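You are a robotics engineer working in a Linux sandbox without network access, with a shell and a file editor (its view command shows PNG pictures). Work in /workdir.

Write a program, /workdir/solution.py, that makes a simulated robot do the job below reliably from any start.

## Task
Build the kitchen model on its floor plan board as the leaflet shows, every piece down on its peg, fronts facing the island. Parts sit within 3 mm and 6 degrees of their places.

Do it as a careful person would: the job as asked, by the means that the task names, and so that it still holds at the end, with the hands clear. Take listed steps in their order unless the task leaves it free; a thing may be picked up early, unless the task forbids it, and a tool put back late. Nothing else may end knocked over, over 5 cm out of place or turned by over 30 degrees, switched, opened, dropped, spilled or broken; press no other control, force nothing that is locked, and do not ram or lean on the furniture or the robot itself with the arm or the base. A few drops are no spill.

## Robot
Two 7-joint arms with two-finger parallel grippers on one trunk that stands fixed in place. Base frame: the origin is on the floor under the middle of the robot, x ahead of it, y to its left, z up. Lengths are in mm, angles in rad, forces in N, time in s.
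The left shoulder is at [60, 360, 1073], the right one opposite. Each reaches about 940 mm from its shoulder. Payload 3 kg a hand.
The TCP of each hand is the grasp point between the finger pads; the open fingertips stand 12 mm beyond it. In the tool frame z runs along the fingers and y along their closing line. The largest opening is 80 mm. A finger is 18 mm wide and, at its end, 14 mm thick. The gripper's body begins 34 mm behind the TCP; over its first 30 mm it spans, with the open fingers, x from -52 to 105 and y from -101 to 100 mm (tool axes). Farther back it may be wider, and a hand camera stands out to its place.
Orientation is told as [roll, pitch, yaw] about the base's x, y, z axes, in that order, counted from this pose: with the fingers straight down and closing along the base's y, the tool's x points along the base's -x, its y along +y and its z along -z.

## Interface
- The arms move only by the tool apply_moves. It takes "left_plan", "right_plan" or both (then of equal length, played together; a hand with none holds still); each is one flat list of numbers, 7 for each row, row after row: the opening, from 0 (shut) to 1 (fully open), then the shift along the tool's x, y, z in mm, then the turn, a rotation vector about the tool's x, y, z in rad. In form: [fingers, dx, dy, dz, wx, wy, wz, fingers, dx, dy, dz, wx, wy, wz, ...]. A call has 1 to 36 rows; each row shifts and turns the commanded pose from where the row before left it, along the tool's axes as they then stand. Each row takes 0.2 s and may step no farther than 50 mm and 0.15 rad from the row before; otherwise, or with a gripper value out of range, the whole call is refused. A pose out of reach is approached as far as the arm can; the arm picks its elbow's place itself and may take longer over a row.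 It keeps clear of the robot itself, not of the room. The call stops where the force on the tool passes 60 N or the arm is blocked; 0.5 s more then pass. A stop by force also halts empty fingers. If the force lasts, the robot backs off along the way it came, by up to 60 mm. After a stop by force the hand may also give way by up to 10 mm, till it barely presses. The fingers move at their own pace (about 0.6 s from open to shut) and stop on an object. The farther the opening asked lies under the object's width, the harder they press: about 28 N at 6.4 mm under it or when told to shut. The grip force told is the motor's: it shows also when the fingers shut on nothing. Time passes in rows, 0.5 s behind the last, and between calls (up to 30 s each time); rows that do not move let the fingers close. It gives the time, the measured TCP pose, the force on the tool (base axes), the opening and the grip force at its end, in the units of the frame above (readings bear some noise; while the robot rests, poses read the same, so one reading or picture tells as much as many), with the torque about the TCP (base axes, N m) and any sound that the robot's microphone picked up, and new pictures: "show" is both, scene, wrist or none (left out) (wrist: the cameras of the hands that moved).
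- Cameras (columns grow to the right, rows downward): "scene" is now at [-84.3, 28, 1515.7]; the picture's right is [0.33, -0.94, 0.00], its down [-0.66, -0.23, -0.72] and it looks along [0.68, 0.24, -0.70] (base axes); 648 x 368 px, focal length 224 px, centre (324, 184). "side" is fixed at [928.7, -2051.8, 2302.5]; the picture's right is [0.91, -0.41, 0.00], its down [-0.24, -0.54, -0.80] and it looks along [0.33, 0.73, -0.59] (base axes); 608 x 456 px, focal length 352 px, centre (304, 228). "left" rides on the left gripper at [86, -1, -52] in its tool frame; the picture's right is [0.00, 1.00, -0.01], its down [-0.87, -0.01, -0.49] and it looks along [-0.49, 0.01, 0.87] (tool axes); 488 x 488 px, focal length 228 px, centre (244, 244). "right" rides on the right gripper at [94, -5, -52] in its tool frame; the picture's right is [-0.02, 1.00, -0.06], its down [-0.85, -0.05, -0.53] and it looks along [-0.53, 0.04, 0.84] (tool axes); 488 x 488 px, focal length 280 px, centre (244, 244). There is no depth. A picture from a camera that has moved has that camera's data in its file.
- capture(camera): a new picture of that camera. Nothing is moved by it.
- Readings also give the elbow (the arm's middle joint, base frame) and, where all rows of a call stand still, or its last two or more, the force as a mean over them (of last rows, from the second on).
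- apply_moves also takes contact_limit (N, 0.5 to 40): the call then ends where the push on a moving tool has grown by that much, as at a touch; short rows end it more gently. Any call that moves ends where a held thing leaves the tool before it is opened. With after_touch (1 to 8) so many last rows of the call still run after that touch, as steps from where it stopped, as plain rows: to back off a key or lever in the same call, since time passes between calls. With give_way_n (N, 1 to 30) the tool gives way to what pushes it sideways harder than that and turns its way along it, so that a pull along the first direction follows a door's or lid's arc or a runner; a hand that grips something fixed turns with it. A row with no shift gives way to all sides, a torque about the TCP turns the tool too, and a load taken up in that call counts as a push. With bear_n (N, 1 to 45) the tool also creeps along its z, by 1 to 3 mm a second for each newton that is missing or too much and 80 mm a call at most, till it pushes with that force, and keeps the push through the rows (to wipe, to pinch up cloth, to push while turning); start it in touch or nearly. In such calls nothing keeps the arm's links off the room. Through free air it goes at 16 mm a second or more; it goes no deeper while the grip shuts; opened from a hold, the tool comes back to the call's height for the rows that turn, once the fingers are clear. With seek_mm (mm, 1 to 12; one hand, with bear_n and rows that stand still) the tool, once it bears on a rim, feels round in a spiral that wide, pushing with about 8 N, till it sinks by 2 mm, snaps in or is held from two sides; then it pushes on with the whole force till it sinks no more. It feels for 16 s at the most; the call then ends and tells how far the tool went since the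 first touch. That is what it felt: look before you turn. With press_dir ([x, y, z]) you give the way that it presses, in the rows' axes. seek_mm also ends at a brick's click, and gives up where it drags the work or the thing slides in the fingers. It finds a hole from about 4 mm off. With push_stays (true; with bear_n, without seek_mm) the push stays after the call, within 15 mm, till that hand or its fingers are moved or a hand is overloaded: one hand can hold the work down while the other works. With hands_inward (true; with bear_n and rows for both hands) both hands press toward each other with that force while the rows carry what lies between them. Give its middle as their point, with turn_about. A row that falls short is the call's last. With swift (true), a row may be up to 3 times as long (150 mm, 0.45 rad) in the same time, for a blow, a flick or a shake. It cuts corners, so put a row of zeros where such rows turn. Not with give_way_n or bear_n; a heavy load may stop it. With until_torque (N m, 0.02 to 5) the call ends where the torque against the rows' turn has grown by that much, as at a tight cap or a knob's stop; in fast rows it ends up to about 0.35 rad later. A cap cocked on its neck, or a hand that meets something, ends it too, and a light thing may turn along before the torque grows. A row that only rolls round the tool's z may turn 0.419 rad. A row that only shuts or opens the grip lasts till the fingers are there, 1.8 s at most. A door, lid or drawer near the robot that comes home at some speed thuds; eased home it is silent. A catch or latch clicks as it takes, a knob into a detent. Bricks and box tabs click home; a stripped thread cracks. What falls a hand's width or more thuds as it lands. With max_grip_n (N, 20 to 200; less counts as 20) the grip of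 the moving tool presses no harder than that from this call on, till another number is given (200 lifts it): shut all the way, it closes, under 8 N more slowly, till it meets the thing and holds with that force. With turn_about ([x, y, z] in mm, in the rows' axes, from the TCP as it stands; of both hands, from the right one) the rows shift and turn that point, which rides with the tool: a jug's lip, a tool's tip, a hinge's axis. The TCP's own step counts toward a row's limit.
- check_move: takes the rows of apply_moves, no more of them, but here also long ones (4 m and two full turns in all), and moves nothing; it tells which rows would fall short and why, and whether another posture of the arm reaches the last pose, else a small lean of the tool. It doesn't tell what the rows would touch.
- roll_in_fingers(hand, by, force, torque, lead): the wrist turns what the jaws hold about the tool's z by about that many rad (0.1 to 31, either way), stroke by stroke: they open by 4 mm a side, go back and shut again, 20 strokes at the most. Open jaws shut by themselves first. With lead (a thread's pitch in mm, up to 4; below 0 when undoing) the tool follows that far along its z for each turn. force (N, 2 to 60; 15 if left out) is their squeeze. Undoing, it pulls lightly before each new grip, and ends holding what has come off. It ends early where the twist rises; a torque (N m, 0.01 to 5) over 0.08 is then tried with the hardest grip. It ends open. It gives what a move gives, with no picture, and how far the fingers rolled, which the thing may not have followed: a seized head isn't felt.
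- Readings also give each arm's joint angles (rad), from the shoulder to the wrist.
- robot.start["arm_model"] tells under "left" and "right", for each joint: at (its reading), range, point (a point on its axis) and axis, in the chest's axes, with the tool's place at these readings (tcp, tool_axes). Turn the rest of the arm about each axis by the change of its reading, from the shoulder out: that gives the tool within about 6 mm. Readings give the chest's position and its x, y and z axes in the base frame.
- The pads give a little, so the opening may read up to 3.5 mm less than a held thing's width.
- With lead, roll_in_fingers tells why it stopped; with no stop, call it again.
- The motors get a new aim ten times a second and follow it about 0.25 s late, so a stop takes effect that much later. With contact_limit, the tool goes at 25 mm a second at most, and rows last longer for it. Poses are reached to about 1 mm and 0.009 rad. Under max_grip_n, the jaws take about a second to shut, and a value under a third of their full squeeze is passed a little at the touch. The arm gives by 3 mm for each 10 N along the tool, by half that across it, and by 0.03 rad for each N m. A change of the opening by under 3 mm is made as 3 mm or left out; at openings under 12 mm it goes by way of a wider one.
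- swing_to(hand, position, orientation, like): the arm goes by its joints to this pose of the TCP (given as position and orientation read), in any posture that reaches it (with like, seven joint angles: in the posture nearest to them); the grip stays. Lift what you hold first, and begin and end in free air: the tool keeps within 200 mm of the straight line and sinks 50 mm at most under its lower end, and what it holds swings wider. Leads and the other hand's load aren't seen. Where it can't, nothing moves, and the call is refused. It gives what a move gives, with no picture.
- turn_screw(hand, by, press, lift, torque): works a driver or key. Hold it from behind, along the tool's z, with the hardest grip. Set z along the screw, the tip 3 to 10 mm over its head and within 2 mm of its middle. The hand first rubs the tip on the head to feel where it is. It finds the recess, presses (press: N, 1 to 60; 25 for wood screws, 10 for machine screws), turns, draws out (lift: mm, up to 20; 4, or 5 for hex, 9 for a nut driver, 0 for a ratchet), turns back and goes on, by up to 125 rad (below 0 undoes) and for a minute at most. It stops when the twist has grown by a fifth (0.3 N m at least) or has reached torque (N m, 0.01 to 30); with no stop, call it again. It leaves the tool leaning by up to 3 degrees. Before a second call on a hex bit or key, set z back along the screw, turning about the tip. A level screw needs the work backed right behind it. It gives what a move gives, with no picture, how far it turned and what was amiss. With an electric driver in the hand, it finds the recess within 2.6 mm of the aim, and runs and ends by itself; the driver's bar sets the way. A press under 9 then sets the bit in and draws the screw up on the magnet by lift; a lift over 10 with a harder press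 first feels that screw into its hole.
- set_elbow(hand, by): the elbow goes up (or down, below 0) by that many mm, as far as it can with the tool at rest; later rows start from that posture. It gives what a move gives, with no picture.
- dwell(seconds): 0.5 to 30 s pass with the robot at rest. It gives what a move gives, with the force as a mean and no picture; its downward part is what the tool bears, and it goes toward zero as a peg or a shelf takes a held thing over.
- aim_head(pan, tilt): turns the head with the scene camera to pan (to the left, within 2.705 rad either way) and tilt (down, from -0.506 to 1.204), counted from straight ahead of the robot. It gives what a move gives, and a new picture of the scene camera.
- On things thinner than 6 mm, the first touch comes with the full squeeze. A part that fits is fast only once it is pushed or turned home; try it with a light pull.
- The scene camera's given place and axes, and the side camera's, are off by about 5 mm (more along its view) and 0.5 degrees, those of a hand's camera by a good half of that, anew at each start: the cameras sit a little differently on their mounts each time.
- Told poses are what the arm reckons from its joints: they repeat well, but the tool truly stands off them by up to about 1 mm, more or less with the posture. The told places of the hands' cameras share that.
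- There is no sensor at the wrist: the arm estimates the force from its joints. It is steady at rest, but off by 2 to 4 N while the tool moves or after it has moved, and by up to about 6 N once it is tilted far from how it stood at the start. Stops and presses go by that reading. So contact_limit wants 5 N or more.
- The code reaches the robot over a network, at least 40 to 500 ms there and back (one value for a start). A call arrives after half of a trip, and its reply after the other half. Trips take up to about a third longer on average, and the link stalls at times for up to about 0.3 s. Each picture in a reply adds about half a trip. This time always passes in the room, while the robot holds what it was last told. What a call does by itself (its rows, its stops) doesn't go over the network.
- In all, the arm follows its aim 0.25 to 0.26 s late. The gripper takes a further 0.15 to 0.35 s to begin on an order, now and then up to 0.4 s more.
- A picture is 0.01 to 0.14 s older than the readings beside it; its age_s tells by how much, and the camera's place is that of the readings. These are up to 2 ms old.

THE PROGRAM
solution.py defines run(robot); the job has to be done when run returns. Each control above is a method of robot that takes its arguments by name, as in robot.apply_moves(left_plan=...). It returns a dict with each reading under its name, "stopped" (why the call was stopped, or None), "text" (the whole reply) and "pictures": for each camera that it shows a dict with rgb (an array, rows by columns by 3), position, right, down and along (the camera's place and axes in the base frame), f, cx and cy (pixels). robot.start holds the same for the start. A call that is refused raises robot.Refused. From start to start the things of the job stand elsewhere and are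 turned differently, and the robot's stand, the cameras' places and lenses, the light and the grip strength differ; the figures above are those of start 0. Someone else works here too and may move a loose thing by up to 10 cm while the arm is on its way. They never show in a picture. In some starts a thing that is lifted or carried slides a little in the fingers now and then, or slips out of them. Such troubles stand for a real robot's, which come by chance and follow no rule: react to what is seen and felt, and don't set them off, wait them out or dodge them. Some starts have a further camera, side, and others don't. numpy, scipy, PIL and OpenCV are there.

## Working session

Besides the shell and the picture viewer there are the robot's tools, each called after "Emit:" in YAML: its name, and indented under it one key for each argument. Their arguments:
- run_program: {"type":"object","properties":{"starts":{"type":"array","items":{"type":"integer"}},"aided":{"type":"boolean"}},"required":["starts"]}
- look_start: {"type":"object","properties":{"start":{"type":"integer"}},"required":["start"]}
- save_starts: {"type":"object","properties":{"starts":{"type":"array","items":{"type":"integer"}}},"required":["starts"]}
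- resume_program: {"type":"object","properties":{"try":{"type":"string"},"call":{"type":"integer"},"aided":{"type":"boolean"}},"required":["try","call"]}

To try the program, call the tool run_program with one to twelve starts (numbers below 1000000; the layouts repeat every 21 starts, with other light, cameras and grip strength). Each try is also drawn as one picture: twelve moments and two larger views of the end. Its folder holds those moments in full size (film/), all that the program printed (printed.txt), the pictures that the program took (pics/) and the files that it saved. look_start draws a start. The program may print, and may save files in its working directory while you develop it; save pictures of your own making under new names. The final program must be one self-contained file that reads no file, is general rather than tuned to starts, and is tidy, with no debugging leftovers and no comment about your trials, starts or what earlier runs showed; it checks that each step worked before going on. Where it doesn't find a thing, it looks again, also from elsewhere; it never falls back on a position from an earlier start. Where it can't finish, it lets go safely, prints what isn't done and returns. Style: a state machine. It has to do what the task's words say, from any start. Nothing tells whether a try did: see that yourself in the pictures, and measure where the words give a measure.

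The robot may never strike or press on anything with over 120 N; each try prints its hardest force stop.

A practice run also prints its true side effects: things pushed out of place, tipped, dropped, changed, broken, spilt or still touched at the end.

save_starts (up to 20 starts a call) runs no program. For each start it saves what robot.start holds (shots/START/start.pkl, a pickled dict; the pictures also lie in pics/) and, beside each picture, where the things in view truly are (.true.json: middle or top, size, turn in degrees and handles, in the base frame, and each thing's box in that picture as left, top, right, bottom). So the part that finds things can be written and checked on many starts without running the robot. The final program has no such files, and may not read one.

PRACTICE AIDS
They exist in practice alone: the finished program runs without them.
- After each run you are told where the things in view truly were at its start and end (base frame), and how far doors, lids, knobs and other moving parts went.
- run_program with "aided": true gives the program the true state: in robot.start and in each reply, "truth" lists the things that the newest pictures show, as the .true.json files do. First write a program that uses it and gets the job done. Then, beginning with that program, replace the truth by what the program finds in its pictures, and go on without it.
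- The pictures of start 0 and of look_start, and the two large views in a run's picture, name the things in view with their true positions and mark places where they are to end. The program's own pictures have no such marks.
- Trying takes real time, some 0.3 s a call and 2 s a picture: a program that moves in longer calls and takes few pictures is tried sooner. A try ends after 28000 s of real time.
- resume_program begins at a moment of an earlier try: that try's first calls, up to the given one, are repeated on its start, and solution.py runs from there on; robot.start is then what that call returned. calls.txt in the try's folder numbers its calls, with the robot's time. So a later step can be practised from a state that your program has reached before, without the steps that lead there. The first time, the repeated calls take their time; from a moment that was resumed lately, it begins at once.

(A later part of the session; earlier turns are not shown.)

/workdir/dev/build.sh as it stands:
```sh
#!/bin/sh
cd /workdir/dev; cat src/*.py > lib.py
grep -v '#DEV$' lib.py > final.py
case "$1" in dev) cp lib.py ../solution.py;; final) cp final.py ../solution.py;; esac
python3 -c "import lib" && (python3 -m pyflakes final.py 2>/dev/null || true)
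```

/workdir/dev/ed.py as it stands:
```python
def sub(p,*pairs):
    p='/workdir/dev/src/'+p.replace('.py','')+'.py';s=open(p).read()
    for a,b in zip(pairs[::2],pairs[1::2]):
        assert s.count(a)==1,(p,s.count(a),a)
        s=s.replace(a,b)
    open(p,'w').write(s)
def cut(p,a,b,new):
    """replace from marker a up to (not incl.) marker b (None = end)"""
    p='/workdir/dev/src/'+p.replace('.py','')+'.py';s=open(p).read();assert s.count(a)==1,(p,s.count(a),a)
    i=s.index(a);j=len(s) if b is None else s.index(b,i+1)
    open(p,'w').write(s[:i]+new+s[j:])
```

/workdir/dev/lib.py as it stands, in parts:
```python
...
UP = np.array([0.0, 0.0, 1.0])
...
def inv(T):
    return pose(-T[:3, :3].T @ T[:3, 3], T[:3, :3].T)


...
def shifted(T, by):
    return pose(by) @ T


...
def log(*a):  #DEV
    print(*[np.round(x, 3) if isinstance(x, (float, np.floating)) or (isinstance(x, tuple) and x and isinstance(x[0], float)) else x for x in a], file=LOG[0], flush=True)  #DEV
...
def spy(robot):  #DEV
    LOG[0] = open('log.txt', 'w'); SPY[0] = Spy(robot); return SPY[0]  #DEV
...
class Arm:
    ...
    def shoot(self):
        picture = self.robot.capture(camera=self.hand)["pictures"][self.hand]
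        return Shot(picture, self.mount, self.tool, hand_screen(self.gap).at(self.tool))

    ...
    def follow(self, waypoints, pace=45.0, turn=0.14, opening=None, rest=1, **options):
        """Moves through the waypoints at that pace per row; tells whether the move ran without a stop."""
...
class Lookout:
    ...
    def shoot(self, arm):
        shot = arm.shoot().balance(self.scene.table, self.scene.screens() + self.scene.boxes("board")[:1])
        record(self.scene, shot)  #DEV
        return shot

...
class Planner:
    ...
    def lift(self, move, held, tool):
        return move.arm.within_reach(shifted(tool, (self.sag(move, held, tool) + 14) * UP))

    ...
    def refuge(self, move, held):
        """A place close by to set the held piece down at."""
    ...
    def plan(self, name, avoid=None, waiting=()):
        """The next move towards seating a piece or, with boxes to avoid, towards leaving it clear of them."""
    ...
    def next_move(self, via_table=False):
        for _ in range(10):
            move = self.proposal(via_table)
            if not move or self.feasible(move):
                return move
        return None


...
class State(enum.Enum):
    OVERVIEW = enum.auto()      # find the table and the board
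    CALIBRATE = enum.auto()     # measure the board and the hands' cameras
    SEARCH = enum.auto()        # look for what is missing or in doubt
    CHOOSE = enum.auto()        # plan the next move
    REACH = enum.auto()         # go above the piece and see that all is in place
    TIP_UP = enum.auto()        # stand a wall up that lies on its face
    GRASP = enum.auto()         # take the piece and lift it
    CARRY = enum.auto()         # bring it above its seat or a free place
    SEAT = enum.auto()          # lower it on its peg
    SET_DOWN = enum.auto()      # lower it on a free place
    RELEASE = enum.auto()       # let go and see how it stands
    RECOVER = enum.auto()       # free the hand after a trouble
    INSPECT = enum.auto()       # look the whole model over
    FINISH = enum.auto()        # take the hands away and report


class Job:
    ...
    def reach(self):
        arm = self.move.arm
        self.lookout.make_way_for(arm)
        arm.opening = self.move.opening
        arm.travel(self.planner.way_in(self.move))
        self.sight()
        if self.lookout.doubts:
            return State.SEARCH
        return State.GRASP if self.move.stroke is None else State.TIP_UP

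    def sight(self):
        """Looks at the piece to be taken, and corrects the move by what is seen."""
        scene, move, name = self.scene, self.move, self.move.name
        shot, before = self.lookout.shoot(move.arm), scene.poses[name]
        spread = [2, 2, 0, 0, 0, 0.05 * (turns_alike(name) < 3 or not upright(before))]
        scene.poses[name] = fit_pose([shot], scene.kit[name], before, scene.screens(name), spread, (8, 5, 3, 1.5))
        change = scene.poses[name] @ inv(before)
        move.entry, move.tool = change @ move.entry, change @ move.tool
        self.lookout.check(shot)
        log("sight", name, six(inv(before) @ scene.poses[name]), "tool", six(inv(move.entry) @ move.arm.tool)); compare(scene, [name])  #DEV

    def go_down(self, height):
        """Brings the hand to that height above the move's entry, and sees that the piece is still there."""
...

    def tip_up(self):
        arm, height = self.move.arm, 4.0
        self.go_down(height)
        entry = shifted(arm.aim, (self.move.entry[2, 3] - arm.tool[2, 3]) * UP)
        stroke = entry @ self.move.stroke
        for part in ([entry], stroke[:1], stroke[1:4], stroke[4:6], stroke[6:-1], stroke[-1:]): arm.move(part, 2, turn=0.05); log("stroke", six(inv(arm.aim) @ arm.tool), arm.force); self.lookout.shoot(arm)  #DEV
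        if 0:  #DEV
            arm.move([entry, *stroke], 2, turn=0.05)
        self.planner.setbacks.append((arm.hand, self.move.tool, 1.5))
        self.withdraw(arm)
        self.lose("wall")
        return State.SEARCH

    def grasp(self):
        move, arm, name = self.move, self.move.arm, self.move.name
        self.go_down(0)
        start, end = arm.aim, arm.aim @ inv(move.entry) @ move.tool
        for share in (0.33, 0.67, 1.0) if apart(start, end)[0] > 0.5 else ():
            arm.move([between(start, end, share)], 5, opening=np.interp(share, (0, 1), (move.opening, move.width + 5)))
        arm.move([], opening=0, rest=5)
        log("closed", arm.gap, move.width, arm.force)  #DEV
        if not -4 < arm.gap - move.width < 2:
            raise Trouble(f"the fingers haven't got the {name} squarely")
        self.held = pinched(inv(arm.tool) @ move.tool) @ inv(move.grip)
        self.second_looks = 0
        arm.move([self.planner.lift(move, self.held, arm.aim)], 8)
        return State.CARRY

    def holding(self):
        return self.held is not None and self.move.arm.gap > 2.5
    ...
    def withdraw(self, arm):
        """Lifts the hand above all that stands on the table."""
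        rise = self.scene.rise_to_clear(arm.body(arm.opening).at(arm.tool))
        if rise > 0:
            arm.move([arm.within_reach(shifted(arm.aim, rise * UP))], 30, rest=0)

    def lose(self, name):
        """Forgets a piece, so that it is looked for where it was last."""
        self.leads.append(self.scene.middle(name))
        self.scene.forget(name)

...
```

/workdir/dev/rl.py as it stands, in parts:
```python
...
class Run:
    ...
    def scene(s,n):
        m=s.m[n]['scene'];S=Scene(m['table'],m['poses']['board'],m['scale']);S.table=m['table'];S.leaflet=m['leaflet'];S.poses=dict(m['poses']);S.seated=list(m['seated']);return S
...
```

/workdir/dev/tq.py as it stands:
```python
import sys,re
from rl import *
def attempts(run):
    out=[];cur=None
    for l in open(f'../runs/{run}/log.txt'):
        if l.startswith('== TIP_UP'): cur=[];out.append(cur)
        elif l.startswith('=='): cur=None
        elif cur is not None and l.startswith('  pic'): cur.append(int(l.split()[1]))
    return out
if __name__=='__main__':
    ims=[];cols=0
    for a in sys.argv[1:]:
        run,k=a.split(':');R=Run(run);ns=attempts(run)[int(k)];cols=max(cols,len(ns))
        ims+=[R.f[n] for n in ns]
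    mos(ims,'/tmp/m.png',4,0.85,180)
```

View /tmp/m.png

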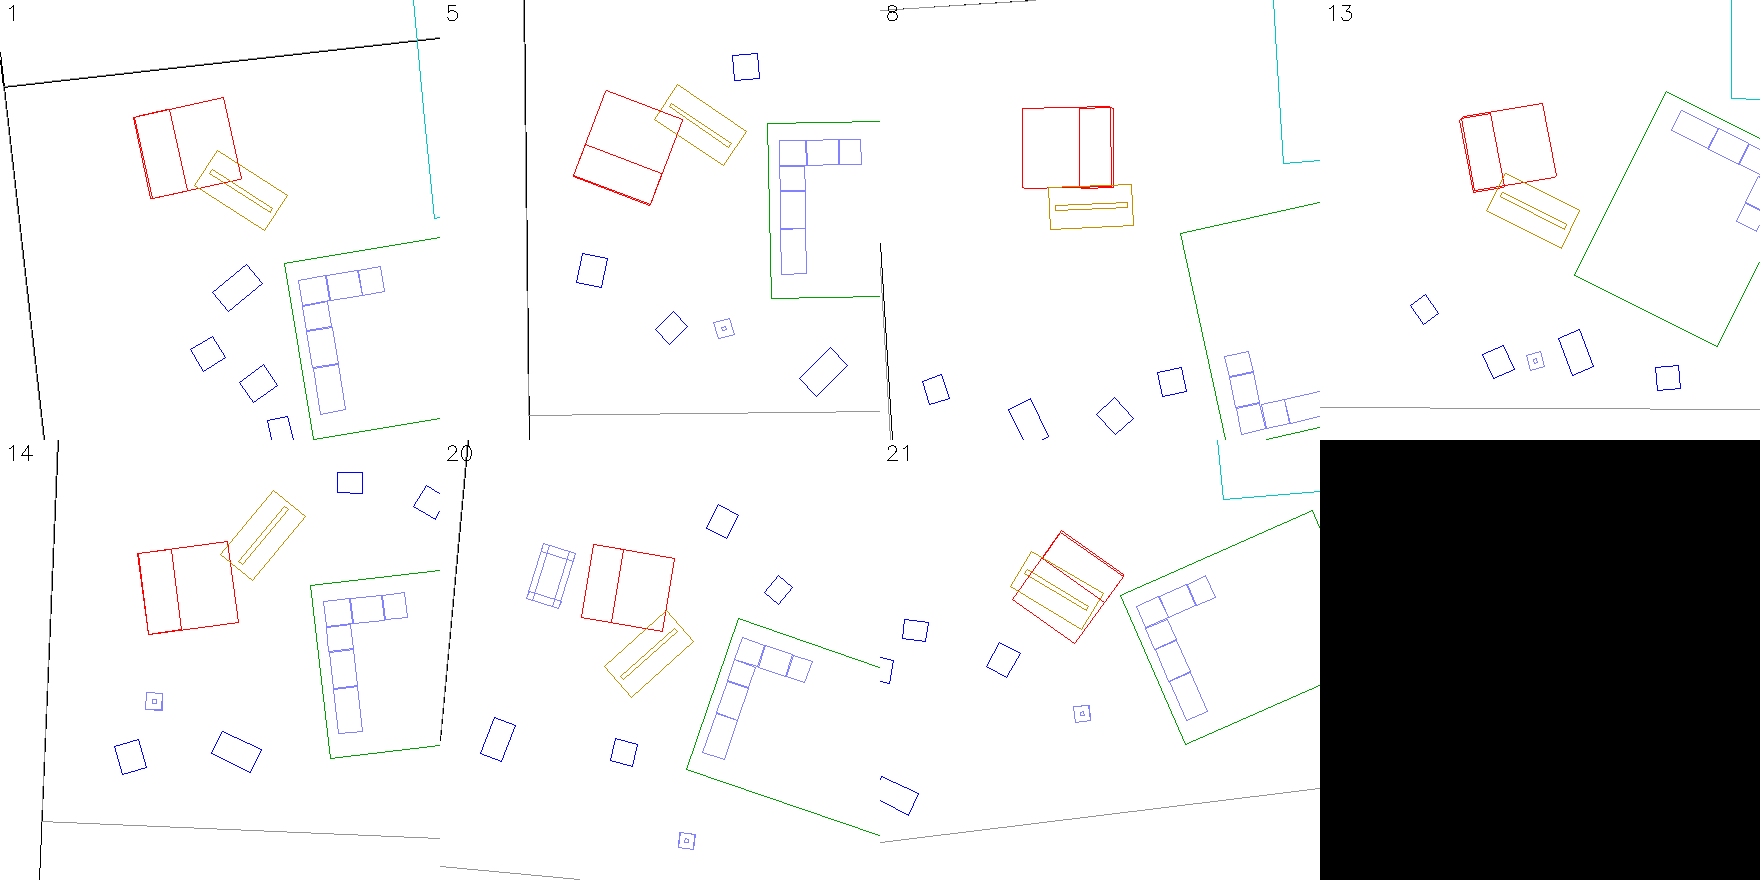

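```bash
cd /workdir/dev; for r in ../runs/01[45]_start*; do echo $r $(grep -c "TRUE moved rest" $r/log.txt) $(grep "TRUE moved rest" $r/log.txt | head -1 | cut -c18-45) $(grep "TRUE moved rest" $r/log.txt | tail -1| cut -c40-100); done; grep -E "^ROOM|^LEAFLET|^TABLE" -A2 src/*.py | cut -c1-200
python3 - <<'E'
from ed import *
sub('70_job','''    TIP_UP = enum.auto()        # stand a wall up that lies on its face
''','''    SLIDE = enum.auto()         # draw a wall that lies on its face to where it can be taken
''','return State.GRASP if self.move.stroke is None else State.TIP_UP','return State.SLIDE if self.move.grip is None else State.GRASP',
'''        move.entry, move.tool = change @ move.entry, change @ move.tool
''','''        move.stroke = [(change @ tool, gap) for tool, gap in move.stroke]
''')
cut('70_job','    def tip_up(self):','        log("closed"','''    def make_stroke(self):
        """Runs the move's stroke. At a wall on its face, it starts from the height at which the fingers touch."""
        move, arm = self.move, self.move.arm
        feeling = move.turn is None
        self.go_down(4.0 * feeling)
        if feeling:
            arm.follow([shifted(arm.aim, (move.entry[2, 3] - arm.tool[2, 3] - 4) * UP)], 1.5, rest=0, contact_limit=5)
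            log("stroke touch", bool(arm.stopped), (arm.tool - move.entry)[:3, 3], arm.force); self.lookout.shoot(arm)  #DEV
        offset = arm.aim @ inv(move.entry)
        for gap, part in itertools.groupby(move.stroke[1:], key=lambda step: step[1]):
            arm.move([offset @ tool for tool, _ in part], 4, turn=0.05, opening=gap)
            log("stroke", gap, True, arm.gap, arm.force); self.lookout.shoot(arm)  #DEV

    def slide(self):
        self.make_stroke()
        self.planner.setbacks.append((self.move.arm.hand, self.move.tool, 1.5))
        self.withdraw(self.move.arm)
        self.lose("wall")
        return State.SEARCH

    def grasp(self):
        move, arm, name = self.move, self.move.arm, self.move.name
        self.make_stroke()
        arm.move([], opening=0, rest=5)
''')
sub('70_job','''        arm.move([self.planner.lift(move, self.held, arm.aim)], 8)
''','''        arm.move([self.planner.lift(move, self.held, arm.aim)], 8)
        if move.turn is None:
            move.target = self.planner.refuge(move, self.held)
''')
E
cat > exp3.py <<'E'

CAP = 900
class Test(Job):
    def choose(self):
        if self.lookout.doubts or self.leads:
            return State.SEARCH
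        self.move = None
        if 'wall' not in self.scene.poses or 'wall' in self.scene.seated:
            return State.FINISH
        self.planner.proposal = lambda via: self.planner.plan('wall')
        self.move = self.planner.next_move()
        return State.REACH if self.move else State.FINISH
def run(robot):
    Test(spy(robot)).run()
E
sh build.sh; cat lib.py exp3.py > ../solution.py
```

```text
../runs/014_start1 0
../runs/014_start13 0
../runs/014_start14 0
../runs/014_start18 0
../runs/014_start20 0
../runs/014_start21 0
../runs/014_start5 0
../runs/014_start8 0
../runs/015_start13 0
../runs/015_start14 0
../runs/015_start20 0
../runs/015_start22 0
../runs/015_start5 0
../runs/015_start8 0
src/15_model.py:TABLE_SIZE, USUAL_HEIGHT = (606, 958), 740.0
src/15_model.py-
src/15_model.py-CABINETS = {    # width, height, then x, y and turn on the board
--
src/15_model.py:TABLE = Shape(12.0).prism(rectangle(*TABLE_SIZE), -1, 0, "plain")
src/15_model.py:LEAFLET_PLACE = pose((70, -35, 0))
src/15_model.py:LEAFLET = Boxes.spanning((0, 160, -440, 0, 0, 325)).at(pose(R=rot([0, 0.52, 0])))
src/15_model.py:ROOM = Boxes.spanning(      # round the table: the room's wall, and the things on the other tables
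src/15_model.py-    (-1500, 1500, 478, 700, -700, 1500), (-200, 900, -900, -560, -40, 320), (303, 900, -900, 480, -40, 320))
src/15_model.py-
```

Emit:
run_program:
  starts: [5,14,26,35,18]
  aided: true

```text
start 5: the program ran to its end; ended at 299 s after 165 calls; force stops 0; side effects: none; picture: runs/016_start5/film.png
truly, at the start (base frame, mm): floor plan board middle [770.0, 227.0, 747.0], turned -89.0 degrees; corner block middle [553.0, 522.0, 756.0], turned 133.0 degrees; narrow cabinet block middle [569.0, -35.0, 756.0], turned 151.0 degrees; drawer block middle [615.0, 145.0, 756.0], turned -85.0 degrees; dishwasher block middle [702.0, 482.0, 756.0], turned -157.0 degrees; sink block middle [559.0, 59.0, 756.0], turned -111.0 degrees; wide cabinet block middle [736.0, -41.0, 756.0], turned -173.0 degrees; microwave block middle [947.0, 397.0, 788.0], turned -175.0 degrees; fridge block middle [566.0, 300.0, 788.0], turned -46.0 degrees; oven block middle [693.0, 589.0, 788.0], turned 168.0 degrees; pantry block middle [621.0, 490.0, 788.0], turned 44.0 degrees; cupboard wall block middle [846.0, 544.0, 747.0], turned -111.0 degrees; island block middle [623.0, -242.0, 754.0], turned 137.0 degrees; model island slab middle [830.0, 1.0, 740.0], turned 82.0 degrees; hob block middle [751.0, -104.0, 737.0], turned 143.0 degrees; model bowl piece middle [771.0, 10.0, 740.0], turned 100.0 degrees
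truly, at the end (base frame, mm): floor plan board middle [770.0, 227.0, 747.0], turned -89.0 degrees; corner block middle [553.0, 522.0, 756.0], turned 133.0 degrees; narrow cabinet block middle [569.0, -35.0, 756.0], turned 151.0 degrees; drawer block middle [615.0, 145.0, 756.0], turned -85.0 degrees; dishwasher block middle [702.0, 482.0, 756.0], turned -157.0 degrees; sink block middle [559.0, 59.0, 756.0], turned -111.0 degrees; wide cabinet block middle [736.0, -41.0, 756.0], turned -173.0 degrees; microwave block middle [947.0, 397.0, 788.0], turned -175.0 degrees; fridge block middle [566.0, 300.0, 788.0], turned -46.0 degrees; oven block middle [693.0, 589.0, 788.0], turned 168.0 degrees; pantry block middle [621.0, 490.0, 788.0], turned 44.0 degrees; cupboard wall block middle [846.0, 544.0, 747.0], turned -111.0 degrees; island block middle [623.0, -242.0, 754.0], turned 137.0 degrees; model island slab middle [830.0, 1.0, 740.0], turned 82.0 degrees; hob block middle [751.0, -104.0, 737.0], turned 143.0 degrees; model stool piece middle [620.0, 424.0, 752.0], turned -24.0 degrees
Not on their pegs: corner, narrow cabinet, drawers, dishwasher, sink, wide cabinet, wall, microwave, fridge, oven, pantry, island, slab, bowl, hob, left stool, right stool

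start 14: the program ran to its end; ended at 885 s after 646 calls; force stops 0; side effects: none; picture: runs/016_start14/film.png
truly, at the start (base frame, mm): floor plan board middle [725.0, 147.0, 745.0], turned -84.0 degrees; corner block middle [706.0, 552.0, 754.0], turned -162.0 degrees; narrow cabinet block middle [794.0, -198.0, 754.0], turned 9.0 degrees; drawer block middle [570.0, 313.0, 754.0], turned -93.0 degrees; dishwasher block middle [732.0, 344.0, 754.0], turned -43.0 degrees; sink block middle [570.0, 146.0, 754.0], turned 81.0 degrees; wide cabinet block middle [669.0, -98.0, 754.0], turned -59.0 degrees; microwave block middle [921.0, 148.0, 786.0], turned -121.0 degrees; fridge block middle [609.0, 391.0, 786.0], turned 64.0 degrees; oven block middle [602.0, 523.0, 786.0], turned -164.0 degrees; pantry block middle [945.0, 249.0, 786.0], turned -2.0 degrees; cupboard wall block middle [814.0, 452.0, 745.0], turned -172.0 degrees; island block middle [583.0, -147.0, 753.0], turned 131.0 degrees; model island slab middle [727.0, -211.0, 738.0], turned 82.0 degrees; hob block middle [606.0, -267.0, 735.0], turned -104.0 degrees; model bowl piece middle [680.0, -155.0, 738.0], turned -139.0 degrees
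truly, at the end (base frame, mm): floor plan board middle [725.0, 147.0, 745.0], turned -84.0 degrees; corner block middle [706.0, 552.0, 754.0], turned -162.0 degrees; narrow cabinet block middle [794.0, -198.0, 754.0], turned 9.0 degrees; drawer block middle [570.0, 313.0, 754.0], turned -93.0 degrees; dishwasher block middle [732.0, 344.0, 754.0], turned -43.0 degrees; sink block middle [570.0, 146.0, 754.0], turned 81.0 degrees; wide cabinet block middle [669.0, -98.0, 754.0], turned -59.0 degrees; microwave block middle [921.0, 148.0, 786.0], turned -121.0 degrees; fridge block middle [730.0, 57.0, 799.0], turned -30.0 degrees; oven block middle [602.0, 523.0, 786.0], turned -164.0 degrees; pantry block middle [945.0, 249.0, 786.0], turned -2.0 degrees; cupboard wall block middle [896.0, 465.0, 745.0], turned -170.0 degrees; island block middle [583.0, -147.0, 753.0], turned 131.0 degrees; model island slab middle [727.0, -211.0, 738.0], turned 82.0 degrees; hob block middle [606.0, -267.0, 735.0], turned -104.0 degrees; model stool piece middle [744.0, -24.0, 750.0], turned 131.0 degrees
grasp: the fingers haven't got the wall squarely
grasp: the fingers haven't got the wall squarely
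grasp: the fingers haven't got the wall squarely
grasp: the fingers haven't got the wall squarely
grasp: the fingers haven't got the wall squarely
grasp: the fingers haven't got the wall squarely
grasp: the fingers haven't got the wall squarely
grasp: the fingers haven't got the wall squarely
grasp: the fingers haven't got the wall squarely
Not on their pegs: corner, narrow cabinet, drawers, dishwasher, sink, wide cabinet, wall, microwave, fridge, oven, pantry, island, slab, bowl, hob, left stool, right stool

start 26: the program ran to its end; ended at 466 s after 319 calls; force stops 0; side effects: none; picture: runs/016_start26/film.png
truly, at the start (base frame, mm): floor plan board middle [770.0, 227.0, 747.0], turned -89.0 degrees; corner block middle [553.0, 522.0, 756.0], turned 133.0 degrees; narrow cabinet block middle [569.0, -35.0, 756.0], turned 151.0 degrees; drawer block middle [615.0, 145.0, 756.0], turned -85.0 degrees; dishwasher block middle [702.0, 482.0, 756.0], turned -157.0 degrees; sink block middle [559.0, 59.0, 756.0], turned -111.0 degrees; wide cabinet block middle [736.0, -41.0, 756.0], turned -173.0 degrees; microwave block middle [947.0, 398.0, 788.0], turned -175.0 degrees; fridge block middle [566.0, 300.0, 788.0], turned -46.0 degrees; oven block middle [693.0, 589.0, 788.0], turned 168.0 degrees; pantry block middle [621.0, 490.0, 788.0], turned 44.0 degrees; cupboard wall block middle [847.0, 544.0, 747.0], turned -111.0 degrees; island block middle [623.0, -241.0, 754.0], turned 137.0 degrees; model island slab middle [830.0, 1.0, 740.0], turned 82.0 degrees; hob block middle [751.0, -104.0, 737.0], turned 143.0 degrees; model bowl piece middle [771.0, 10.0, 740.0], turned 100.0 degrees
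truly, at the end (base frame, mm): floor plan board middle [770.0, 227.0, 747.0], turned -89.0 degrees; corner block middle [553.0, 522.0, 756.0], turned 133.0 degrees; narrow cabinet block middle [569.0, -35.0, 756.0], turned 151.0 degrees; drawer block middle [615.0, 145.0, 756.0], turned -85.0 degrees; dishwasher block middle [702.0, 482.0, 756.0], turned -157.0 degrees; sink block middle [559.0, 59.0, 756.0], turned -111.0 degrees; wide cabinet block middle [736.0, -41.0, 756.0], turned -173.0 degrees; microwave block middle [947.0, 398.0, 788.0], turned -175.0 degrees; fridge block middle [566.0, 300.0, 788.0], turned -46.0 degrees; oven block middle [693.0, 589.0, 788.0], turned 168.0 degrees; pantry block middle [621.0, 490.0, 788.0], turned 44.0 degrees; cupboard wall block middle [857.0, 567.0, 747.0], turned -110.0 degrees; island block middle [623.0, -241.0, 754.0], turned 137.0 degrees; model island slab middle [830.0, 1.0, 740.0], turned 82.0 degrees; hob block middle [751.0, -104.0, 737.0], turned 143.0 degrees; model bowl piece middle [771.0, 10.0, 740.0], turned 100.0 degrees
grasp: the fingers haven't got the wall squarely
grasp: the fingers haven't got the wall squarely
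grasp: the fingers haven't got the wall squarely
grasp: the fingers haven't got the wall squarely
Not on their pegs: corner, narrow cabinet, drawers, dishwasher, sink, wide cabinet, wall, microwave, fridge, oven, pantry, island, slab, bowl, hob, left stool, right stool

start 35: the program ran to its end; ended at 912 s after 678 calls; force stops 0; side effects: none; picture: runs/016_start35/film.png
truly, at the start (base frame, mm): floor plan board middle [725.0, 147.0, 745.0], turned -84.0 degrees; corner block middle [706.0, 552.0, 754.0], turned -162.0 degrees; narrow cabinet block middle [794.0, -198.0, 754.0], turned 9.0 degrees; drawer block middle [570.0, 313.0, 754.0], turned -93.0 degrees; dishwasher block middle [732.0, 344.0, 754.0], turned -43.0 degrees; sink block middle [570.0, 146.0, 754.0], turned 81.0 degrees; wide cabinet block middle [669.0, -98.0, 754.0], turned -59.0 degrees; microwave block middle [921.0, 148.0, 786.0], turned -121.0 degrees; fridge block middle [609.0, 391.0, 786.0], turned 64.0 degrees; oven block middle [602.0, 523.0, 786.0], turned -164.0 degrees; pantry block middle [945.0, 249.0, 786.0], turned -2.0 degrees; cupboard wall block middle [814.0, 454.0, 745.0], turned -172.0 degrees; island block middle [583.0, -147.0, 753.0], turned 131.0 degrees; model island slab middle [727.0, -211.0, 738.0], turned 82.0 degrees; hob block middle [606.0, -267.0, 735.0], turned -104.0 degrees; model bowl piece middle [680.0, -155.0, 738.0], turned -139.0 degrees
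truly, at the end (base frame, mm): floor plan board middle [725.0, 147.0, 745.0], turned -84.0 degrees; corner block middle [706.0, 552.0, 754.0], turned -162.0 degrees; narrow cabinet block middle [794.0, -198.0, 754.0], turned 9.0 degrees; drawer block middle [570.0, 313.0, 754.0], turned -93.0 degrees; dishwasher block middle [732.0, 344.0, 754.0], turned -43.0 degrees; sink block middle [570.0, 146.0, 754.0], turned 81.0 degrees; wide cabinet block middle [669.0, -98.0, 754.0], turned -59.0 degrees; microwave block middle [921.0, 148.0, 786.0], turned -121.0 degrees; fridge block middle [709.0, 48.0, 799.0], turned -29.0 degrees; oven block middle [565.0, -13.0, 786.0], turned -30.0 degrees; pantry block middle [945.0, 249.0, 786.0], turned -2.0 degrees; cupboard wall block middle [899.0, 463.0, 745.0], turned -172.0 degrees; island block middle [583.0, -147.0, 753.0], turned 131.0 degrees; model island slab middle [727.0, -211.0, 738.0], turned 82.0 degrees; hob block middle [606.0, -267.0, 735.0], turned -104.0 degrees; model stool piece middle [744.0, -24.0, 750.0], turned 131.0 degrees
grasp: the fingers haven't got the wall squarely
grasp: the fingers haven't got the wall squarely
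grasp: the wall isn't at the fingers
grasp: the fingers haven't got the wall squarely
grasp: the fingers haven't got the wall squarely
grasp: the wall isn't at the fingers
grasp: the fingers haven't got the wall squarely
grasp: the wall isn't at the fingers
grasp: the fingers haven't got the wall squarely
Not on their pegs: corner, narrow cabinet, drawers, dishwasher, sink, wide cabinet, wall, microwave, fridge, oven, pantry, island, slab, bowl, hob, left stool, right stool

start 18: the program ran to its end; ended at 446 s after 222 calls; force stops 0; side effects: none; picture: runs/016_start18/film.png
truly, at the start (base frame, mm): floor plan board middle [614.0, 122.0, 762.0], turned -66.0 degrees; corner block middle [873.0, 353.0, 771.0], turned 22.0 degrees; narrow cabinet block middle [580.0, 346.0, 771.0], turned -84.0 degrees; drawer block middle [449.0, 329.0, 771.0], turned 119.0 degrees; dishwasher block middle [537.0, -160.0, 771.0], turned -171.0 degrees; sink block middle [436.0, 54.0, 771.0], turned 14.0 degrees; wide cabinet block middle [716.0, -107.0, 771.0], turned 54.0 degrees; microwave block middle [788.0, 344.0, 801.0], turned 101.0 degrees; fridge block middle [510.0, 387.0, 801.0], turned -74.0 degrees; oven block middle [619.0, 540.0, 801.0], turned 153.0 degrees; pantry block middle [562.0, 494.0, 801.0], turned -170.0 degrees; cupboard wall block middle [421.0, 519.0, 801.0], turned -6.0 degrees; island block middle [606.0, -89.0, 770.0], turned 58.0 degrees; model island slab middle [525.0, -288.0, 756.0], turned -64.0 degrees; hob block middle [748.0, -245.0, 753.0], turned -158.0 degrees; model bowl piece middle [776.0, -147.0, 756.0], turned 77.0 degrees
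truly, at the end (base frame, mm): floor plan board middle [613.0, 122.0, 762.0], turned -66.0 degrees; corner block middle [873.0, 353.0, 771.0], turned 22.0 degrees; narrow cabinet block middle [580.0, 346.0, 771.0], turned -84.0 degrees; drawer block middle [449.0, 329.0, 771.0], turned 119.0 degrees; dishwasher block middle [537.0, -160.0, 771.0], turned -171.0 degrees; sink block middle [436.0, 54.0, 771.0], turned 14.0 degrees; wide cabinet block middle [716.0, -107.0, 771.0], turned 54.0 degrees; microwave block middle [788.0, 344.0, 801.0], turned 101.0 degrees; fridge block middle [510.0, 387.0, 801.0], turned -74.0 degrees; oven block middle [619.0, 540.0, 801.0], turned 153.0 degrees; pantry block middle [562.0, 494.0, 801.0], turned -170.0 degrees; cupboard wall block middle [660.0, 221.0, 813.0], turned -66.0 degrees; island block middle [606.0, -89.0, 770.0], turned 58.0 degrees; model island slab middle [525.0, -288.0, 756.0], turned -64.0 degrees; hob block middle [748.0, -245.0, 753.0], turned -158.0 degrees; model bowl piece middle [776.0, -147.0, 756.0], turned 77.0 degrees
carry: the left arm was stopped (stopped in row 5 (left hand): the force on the tool changed by as much as was asked; the commanded pose now lies on the row's line, as far along as the tool got)
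Not on their pegs: corner, narrow cabinet, drawers, dishwasher, sink, wide cabinet, microwave, fridge, oven, pantry, island, slab, bowl, hob, left stool, right stool
```

```bash
cd /workdir/dev; grep -A16 "tipping" ../runs/016_start14/log.txt | grep -E "stroke|TRUE|closed|sight|ERR" | head -24 | cut -c1-170; sed -i "s/l.startswith('== TIP_UP')/l.startswith('stroke touch')/" tq.py; python3 tq.py 016_start14:0 016_start26:0
```

```text
sight fridge [ 0.13 -0.1   0.    0.    0.    0.9 ] tool [ -0.19  -0.59 -50.96  -0.23  -0.     0.88]
  ERR fridge [-0.1 -0.6  0.2] yaw 0.3 tilt 0.0 0
sight fridge [ 0.1  -0.27  0.    0.    0.   -0.39] tool [ 0.71 -0.78  0.54 -0.17  0.   -0.43]
  ERR fridge [ 0.2 -0.6  0.2] yaw -0.1 tilt 0.0 0
closed 54.0 54.047 [-1.2 -0.6  0.3]
  TRUE moved fridge [609.0, 391.0, 786.0] -> [730.0, 56.0, 835.0] 64.0 -> -30.0 tilt 0
  ERR fridge [-1.  -0.2 -0.4] yaw 0.2 tilt 0.1 0
sight right stool [-0.06  0.41  0.    0.    0.    0.  ] tool [  -0.57   -0.65 -108.47   -0.11   -0.11   -0.06]
sight right stool [-0.09 -0.8   0.    0.    0.    0.  ] tool [ 0.14 -0.26 -0.07 -0.11  0.   -0.06]
closed 19.2 20.787 [-1.  -1.5  0.7]
  ERR board [-0.7 -0.3 -0.9] yaw 0.4 tilt 0.0 0
sight wall [-0.1   0.01 -0.3  -0.   -0.1  -0.  ] tool [   0.43   88.51 -103.98    0.15    0.18   -0.13]
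  ERR wall [ 0.1 -0.7 -0.7] yaw -0.6 tilt 87.6 87
sight wall [-0.04  0.01 -0.28  0.    0.13  0.01] tool [ 0.81  3.05 -3.12  0.03  0.1  -0.03]
  ERR wall [ 0.  -1.  -0.7] yaw -0.5 tilt 87.6 87
stroke touch True [0.33 0.6  0.55] [-0.4 -1.   1.2]
stroke 80.0 True 79.9 [-0.6 -0.4 -1.6]
  TRUE moved wall [814.0, 452.0, 745.0] -> [843.0, 454.0, 759.0] -172.0 -> -171.0 tilt 81
stroke 30 True 30.3 [-1.4  1.  -0.9]
sight wall [ 0.01  0.02 -0.36 -0.   -0.05 -0.  ] tool [   1.13   87.7  -104.34    0.06   -0.06    0.07]
  ERR wall [ 0.2 -0.8 -0.8] yaw -0.5 tilt 86.1 86
sight wall [-0.38  0.02 -0.33  0.    0.06  0.  ] tool [ 0.34  2.04 -3.51  0.12 -0.1   0.12]
  ERR wall [ 0.6 -1.1 -0.8] yaw -0.4 tilt 86.1 86
stroke touch True [-0.9   0.34  0.4 ] [-1.2 -0.4  1.4]
```

View /tmp/m.png

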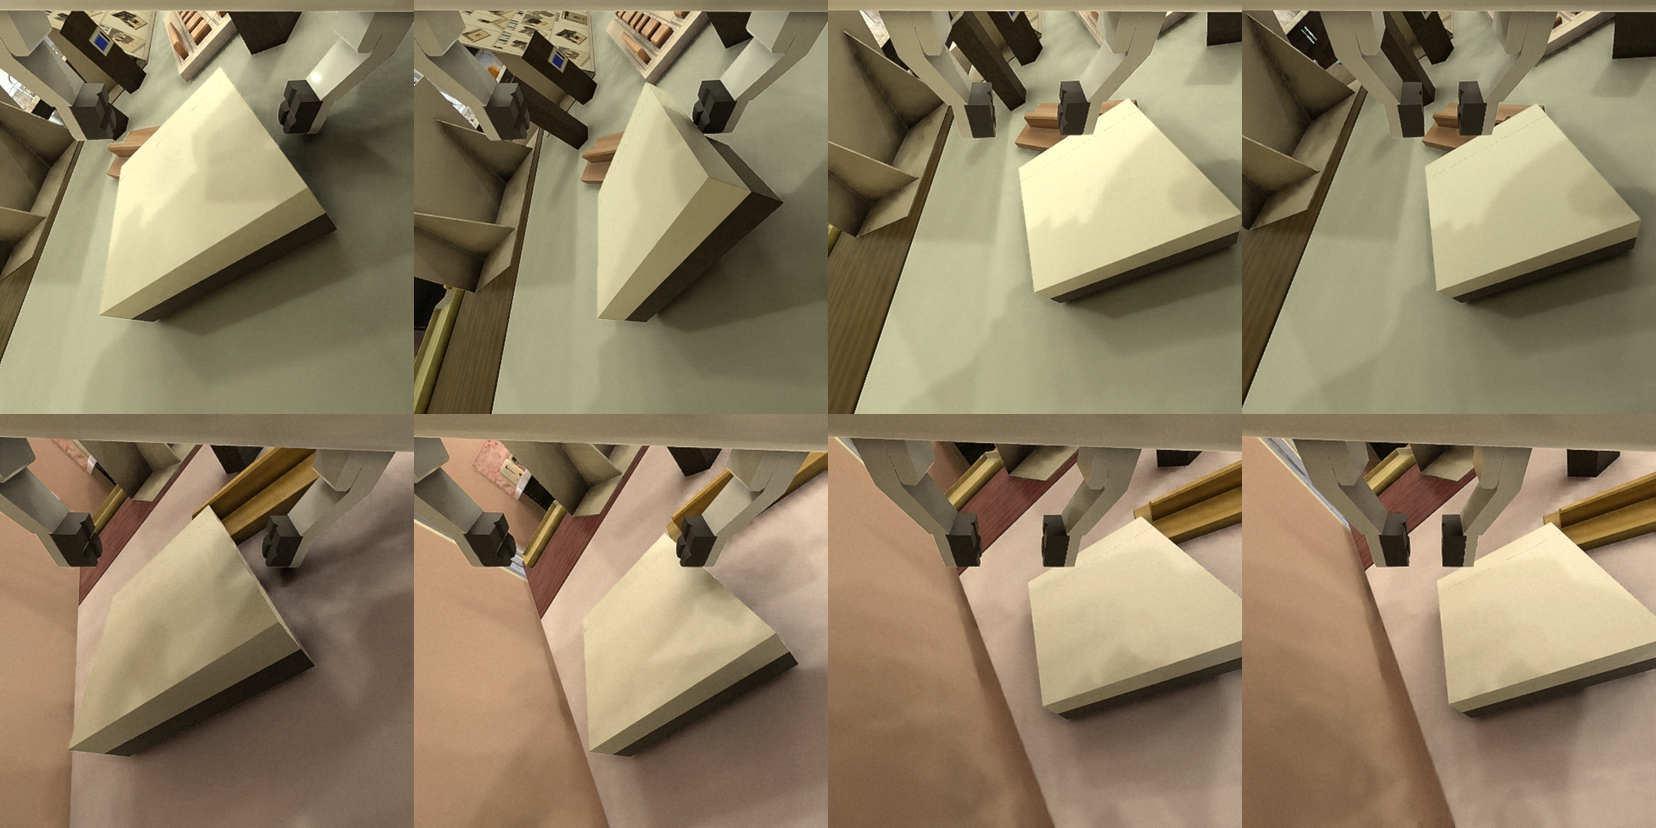

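```bash
cd /workdir/dev; for s in 14 26 35; do echo "## $s"; grep -E "stroke|TRUE moved wall|closed" ../runs/016_start$s/log.txt | sed -E 's/.*-> (\[.*\]).*tilt/\1/; s/stroke (80.0|30) True.*/|\1/; s/(closed [0-9.]*).*/\1/; s/stroke touch (True|False) (\[[^]]*\]).*/\n\1 \2/' | tr '\n' ' ' | sed -E 's/(True|False)/\n\1/g'; echo; done; grep -B12 -A12 TROUBLE ../runs/016_start18/log.txt | cut -c1-180
```

```text
## 14
closed 54.0 closed 19.2  
True [0.33 0.6  0.55] |80.0 [843.0, 454.0, 759.0] 81 |30 [859.0, 459.0, 745.0] 86 stroke 16 
True 16.3 [ 0.3  0.2 -0.8] closed 0.0  
True [-0.9   0.34  0.4 ] |80.0 [884.0, 463.0, 745.0] 86 |30 stroke 16 
True 16.3 [ 0.  -1.  -1.1] closed 0.0  
True [-0.27 -0.79  0.4 ] |80.0 [887.0, 463.0, 745.0] 86 |30 stroke 16 
True 16.3 [-1.4 -1.1 -0.7] closed 0.0  
True [-0.27 -0.5   0.4 ] |80.0 [890.0, 464.0, 745.0] 86 |30 stroke 16 
True 15.9 [-0.9 -0.7 -0.1] closed 0.0  
True [ 0.14 -0.5   0.6 ] |80.0 [893.0, 464.0, 745.0] 86 |30 stroke 16 
True 15.5 [-0.6 -0.7 -0.5] closed 0.0  
True [-0.51  0.04  0.6 ] |80.0 |30 stroke 16 
True 15.9 [ 0.4 -0.3  0.3] closed 0.0  
True [-0.29 -0.77  0.8 ] |80.0 |30 stroke 16 
True 15.9 [-0.6  0.4 -1.1] closed 0.0  
True [-0.59 -0.22  0.6 ] |80.0 |30 stroke 16 
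True 15.9 [-0.8 -0.2 -0.9] closed 0.0  
True [-0.15 -0.    0.6 ] |80.0 |30 stroke 16 
True 15.9 [-1.  -1.2  0.3] closed 0.0 
## 26
 
True [-0.35 -0.29  0.37] |80.0 [857.0, 567.0, 747.0] 86 |30 stroke 16 
True 15.6 [ 0.3 -2.2 -0.6] closed 0.0  
True [-0.5   0.55  0.37] |80.0 |30 stroke 16 
True 15.6 [-0.1 -1.4 -1. ] closed 0.0  
True [-0.31  0.04  0.77] |80.0 |30 stroke 16 
True 15.6 [ 1.1  0.5 -1. ] closed 0.0  
True [-0.62 -0.05  0.27] |80.0 |30 stroke 16 
True 16.7 [-0.1 -0.2 -0.3] closed 0.0 
## 35
closed 54.1 closed 19.3  
True [-0.37 -0.05  0.75] |80.0 [837.0, 456.0, 745.0] 86 |30 stroke 16 
True 16.3 [-0.4 -2.2  0.1] closed 0.0  
True [0.01 0.31 0.75] |80.0 [840.0, 456.0, 745.0] 86 |30 stroke 16 
True 16.1 [ 0.1 -4.   1.4] closed 0.0 closed 36.3  
True [-1.3  -0.09  0.73] |80.0 [864.0, 459.0, 745.0] 86 |30 stroke 16 
True 15.6 [-0.5 -3.   1.7] closed 0.0  
True [-0.53  0.05  0.83] |80.0 [868.0, 460.0, 745.0] 86 |30 stroke 16 
True 16.3 [ 0.8 -3.7  1.4] closed 0.0  
True [ 0.03 -0.07  0.63] |80.0 [892.0, 462.0, 745.0] 86 |30 stroke 16 
True 16.3 [ 2.2 -1.9  1.3] closed 0.0  
True [0.55 0.14 0.73] |80.0 [899.0, 463.0, 745.0] 86 |30 stroke 16 
True 16.1 [ 0.2 -3.2  0.5] closed 0.0 
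stroke 33.353 True 33.1 [-2.3  0.4 -0.4]
  TRUE moved wall [418.0, 498.0, 796.0] -> [418.0, 498.0, 792.0] -5.0 -> -6.0 tilt 36
  pic 181 left
closed 29.4 29.353 [-2.3  0.8 -0.1]
== CARRY t=375.0
  TRUE moved wall [418.0, 498.0, 792.0] -> [663.0, 224.0, 842.0] -6.0 -> -66.0 tilt 5
  pic 186 left
held 0.397 [-0.32 -0.45 -0.15 -0.12 -0.1  -0.05] 0.509 [ -0.62   0.    -0.01   0.   -11.55   0.  ] 23.214
slid H [ -0.6  -0.  -11.5]
base board [-0.06  0.1   0.    0.    0.    0.01] [  0.69 405.  ]
  ERR wall [  0.  -11.2   5. ] yaw 0.3 tilt 11.6 5
  ERR board [-1.1  0.3 -0.2] yaw 0.2 tilt 0.0 0
TROUBLE CARRY the left arm was stopped (stopped in row 5 (left hand): the force on the tool changed by as much as was asked; the commanded pose now lies on the row's line, as far a
== RECOVER t=386.8
== CARRY t=388.6
  TRUE moved wall [663.0, 224.0, 842.0] -> [794.0, 207.0, 832.0] -66.0 -> -150.0 tilt 12
  pic 192 left
held 0.56 [-0.02 -0.58 -0.08  0.11  0.13 -0.13] 0.573 [-0.24  0.    0.01  0.    0.62  0.  ] 1.079
  ERR wall [-11.5  -2.    3.2] yaw -0.0 tilt 0.0 12
  ERR board [-1.1  0.3 -0.2] yaw 0.2 tilt 0.0 0
== SET_DOWN t=393.3
press [  4.22   0.4  -10.    -0.11  -0.11   0.  ] [ 0.2 -0.3  0.3] stopped in row 4 (left hand): the force on the tool changed by as much as was asked; the commanded pose now lies 
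press [ 4.21  0.45 -9.78 -0.11 -0.11  0.  ] [ 0.3 -0.6  0.3] stopped in row 5 (left hand): the force on the tool changed by as much as was asked; the commanded pose now lies on the
== RELEASE t=400.4
  TRUE moved wall [794.0, 207.0, 832.0] -> [789.0, 205.0, 801.0] -150.0 -> -149.0 tilt 0
```

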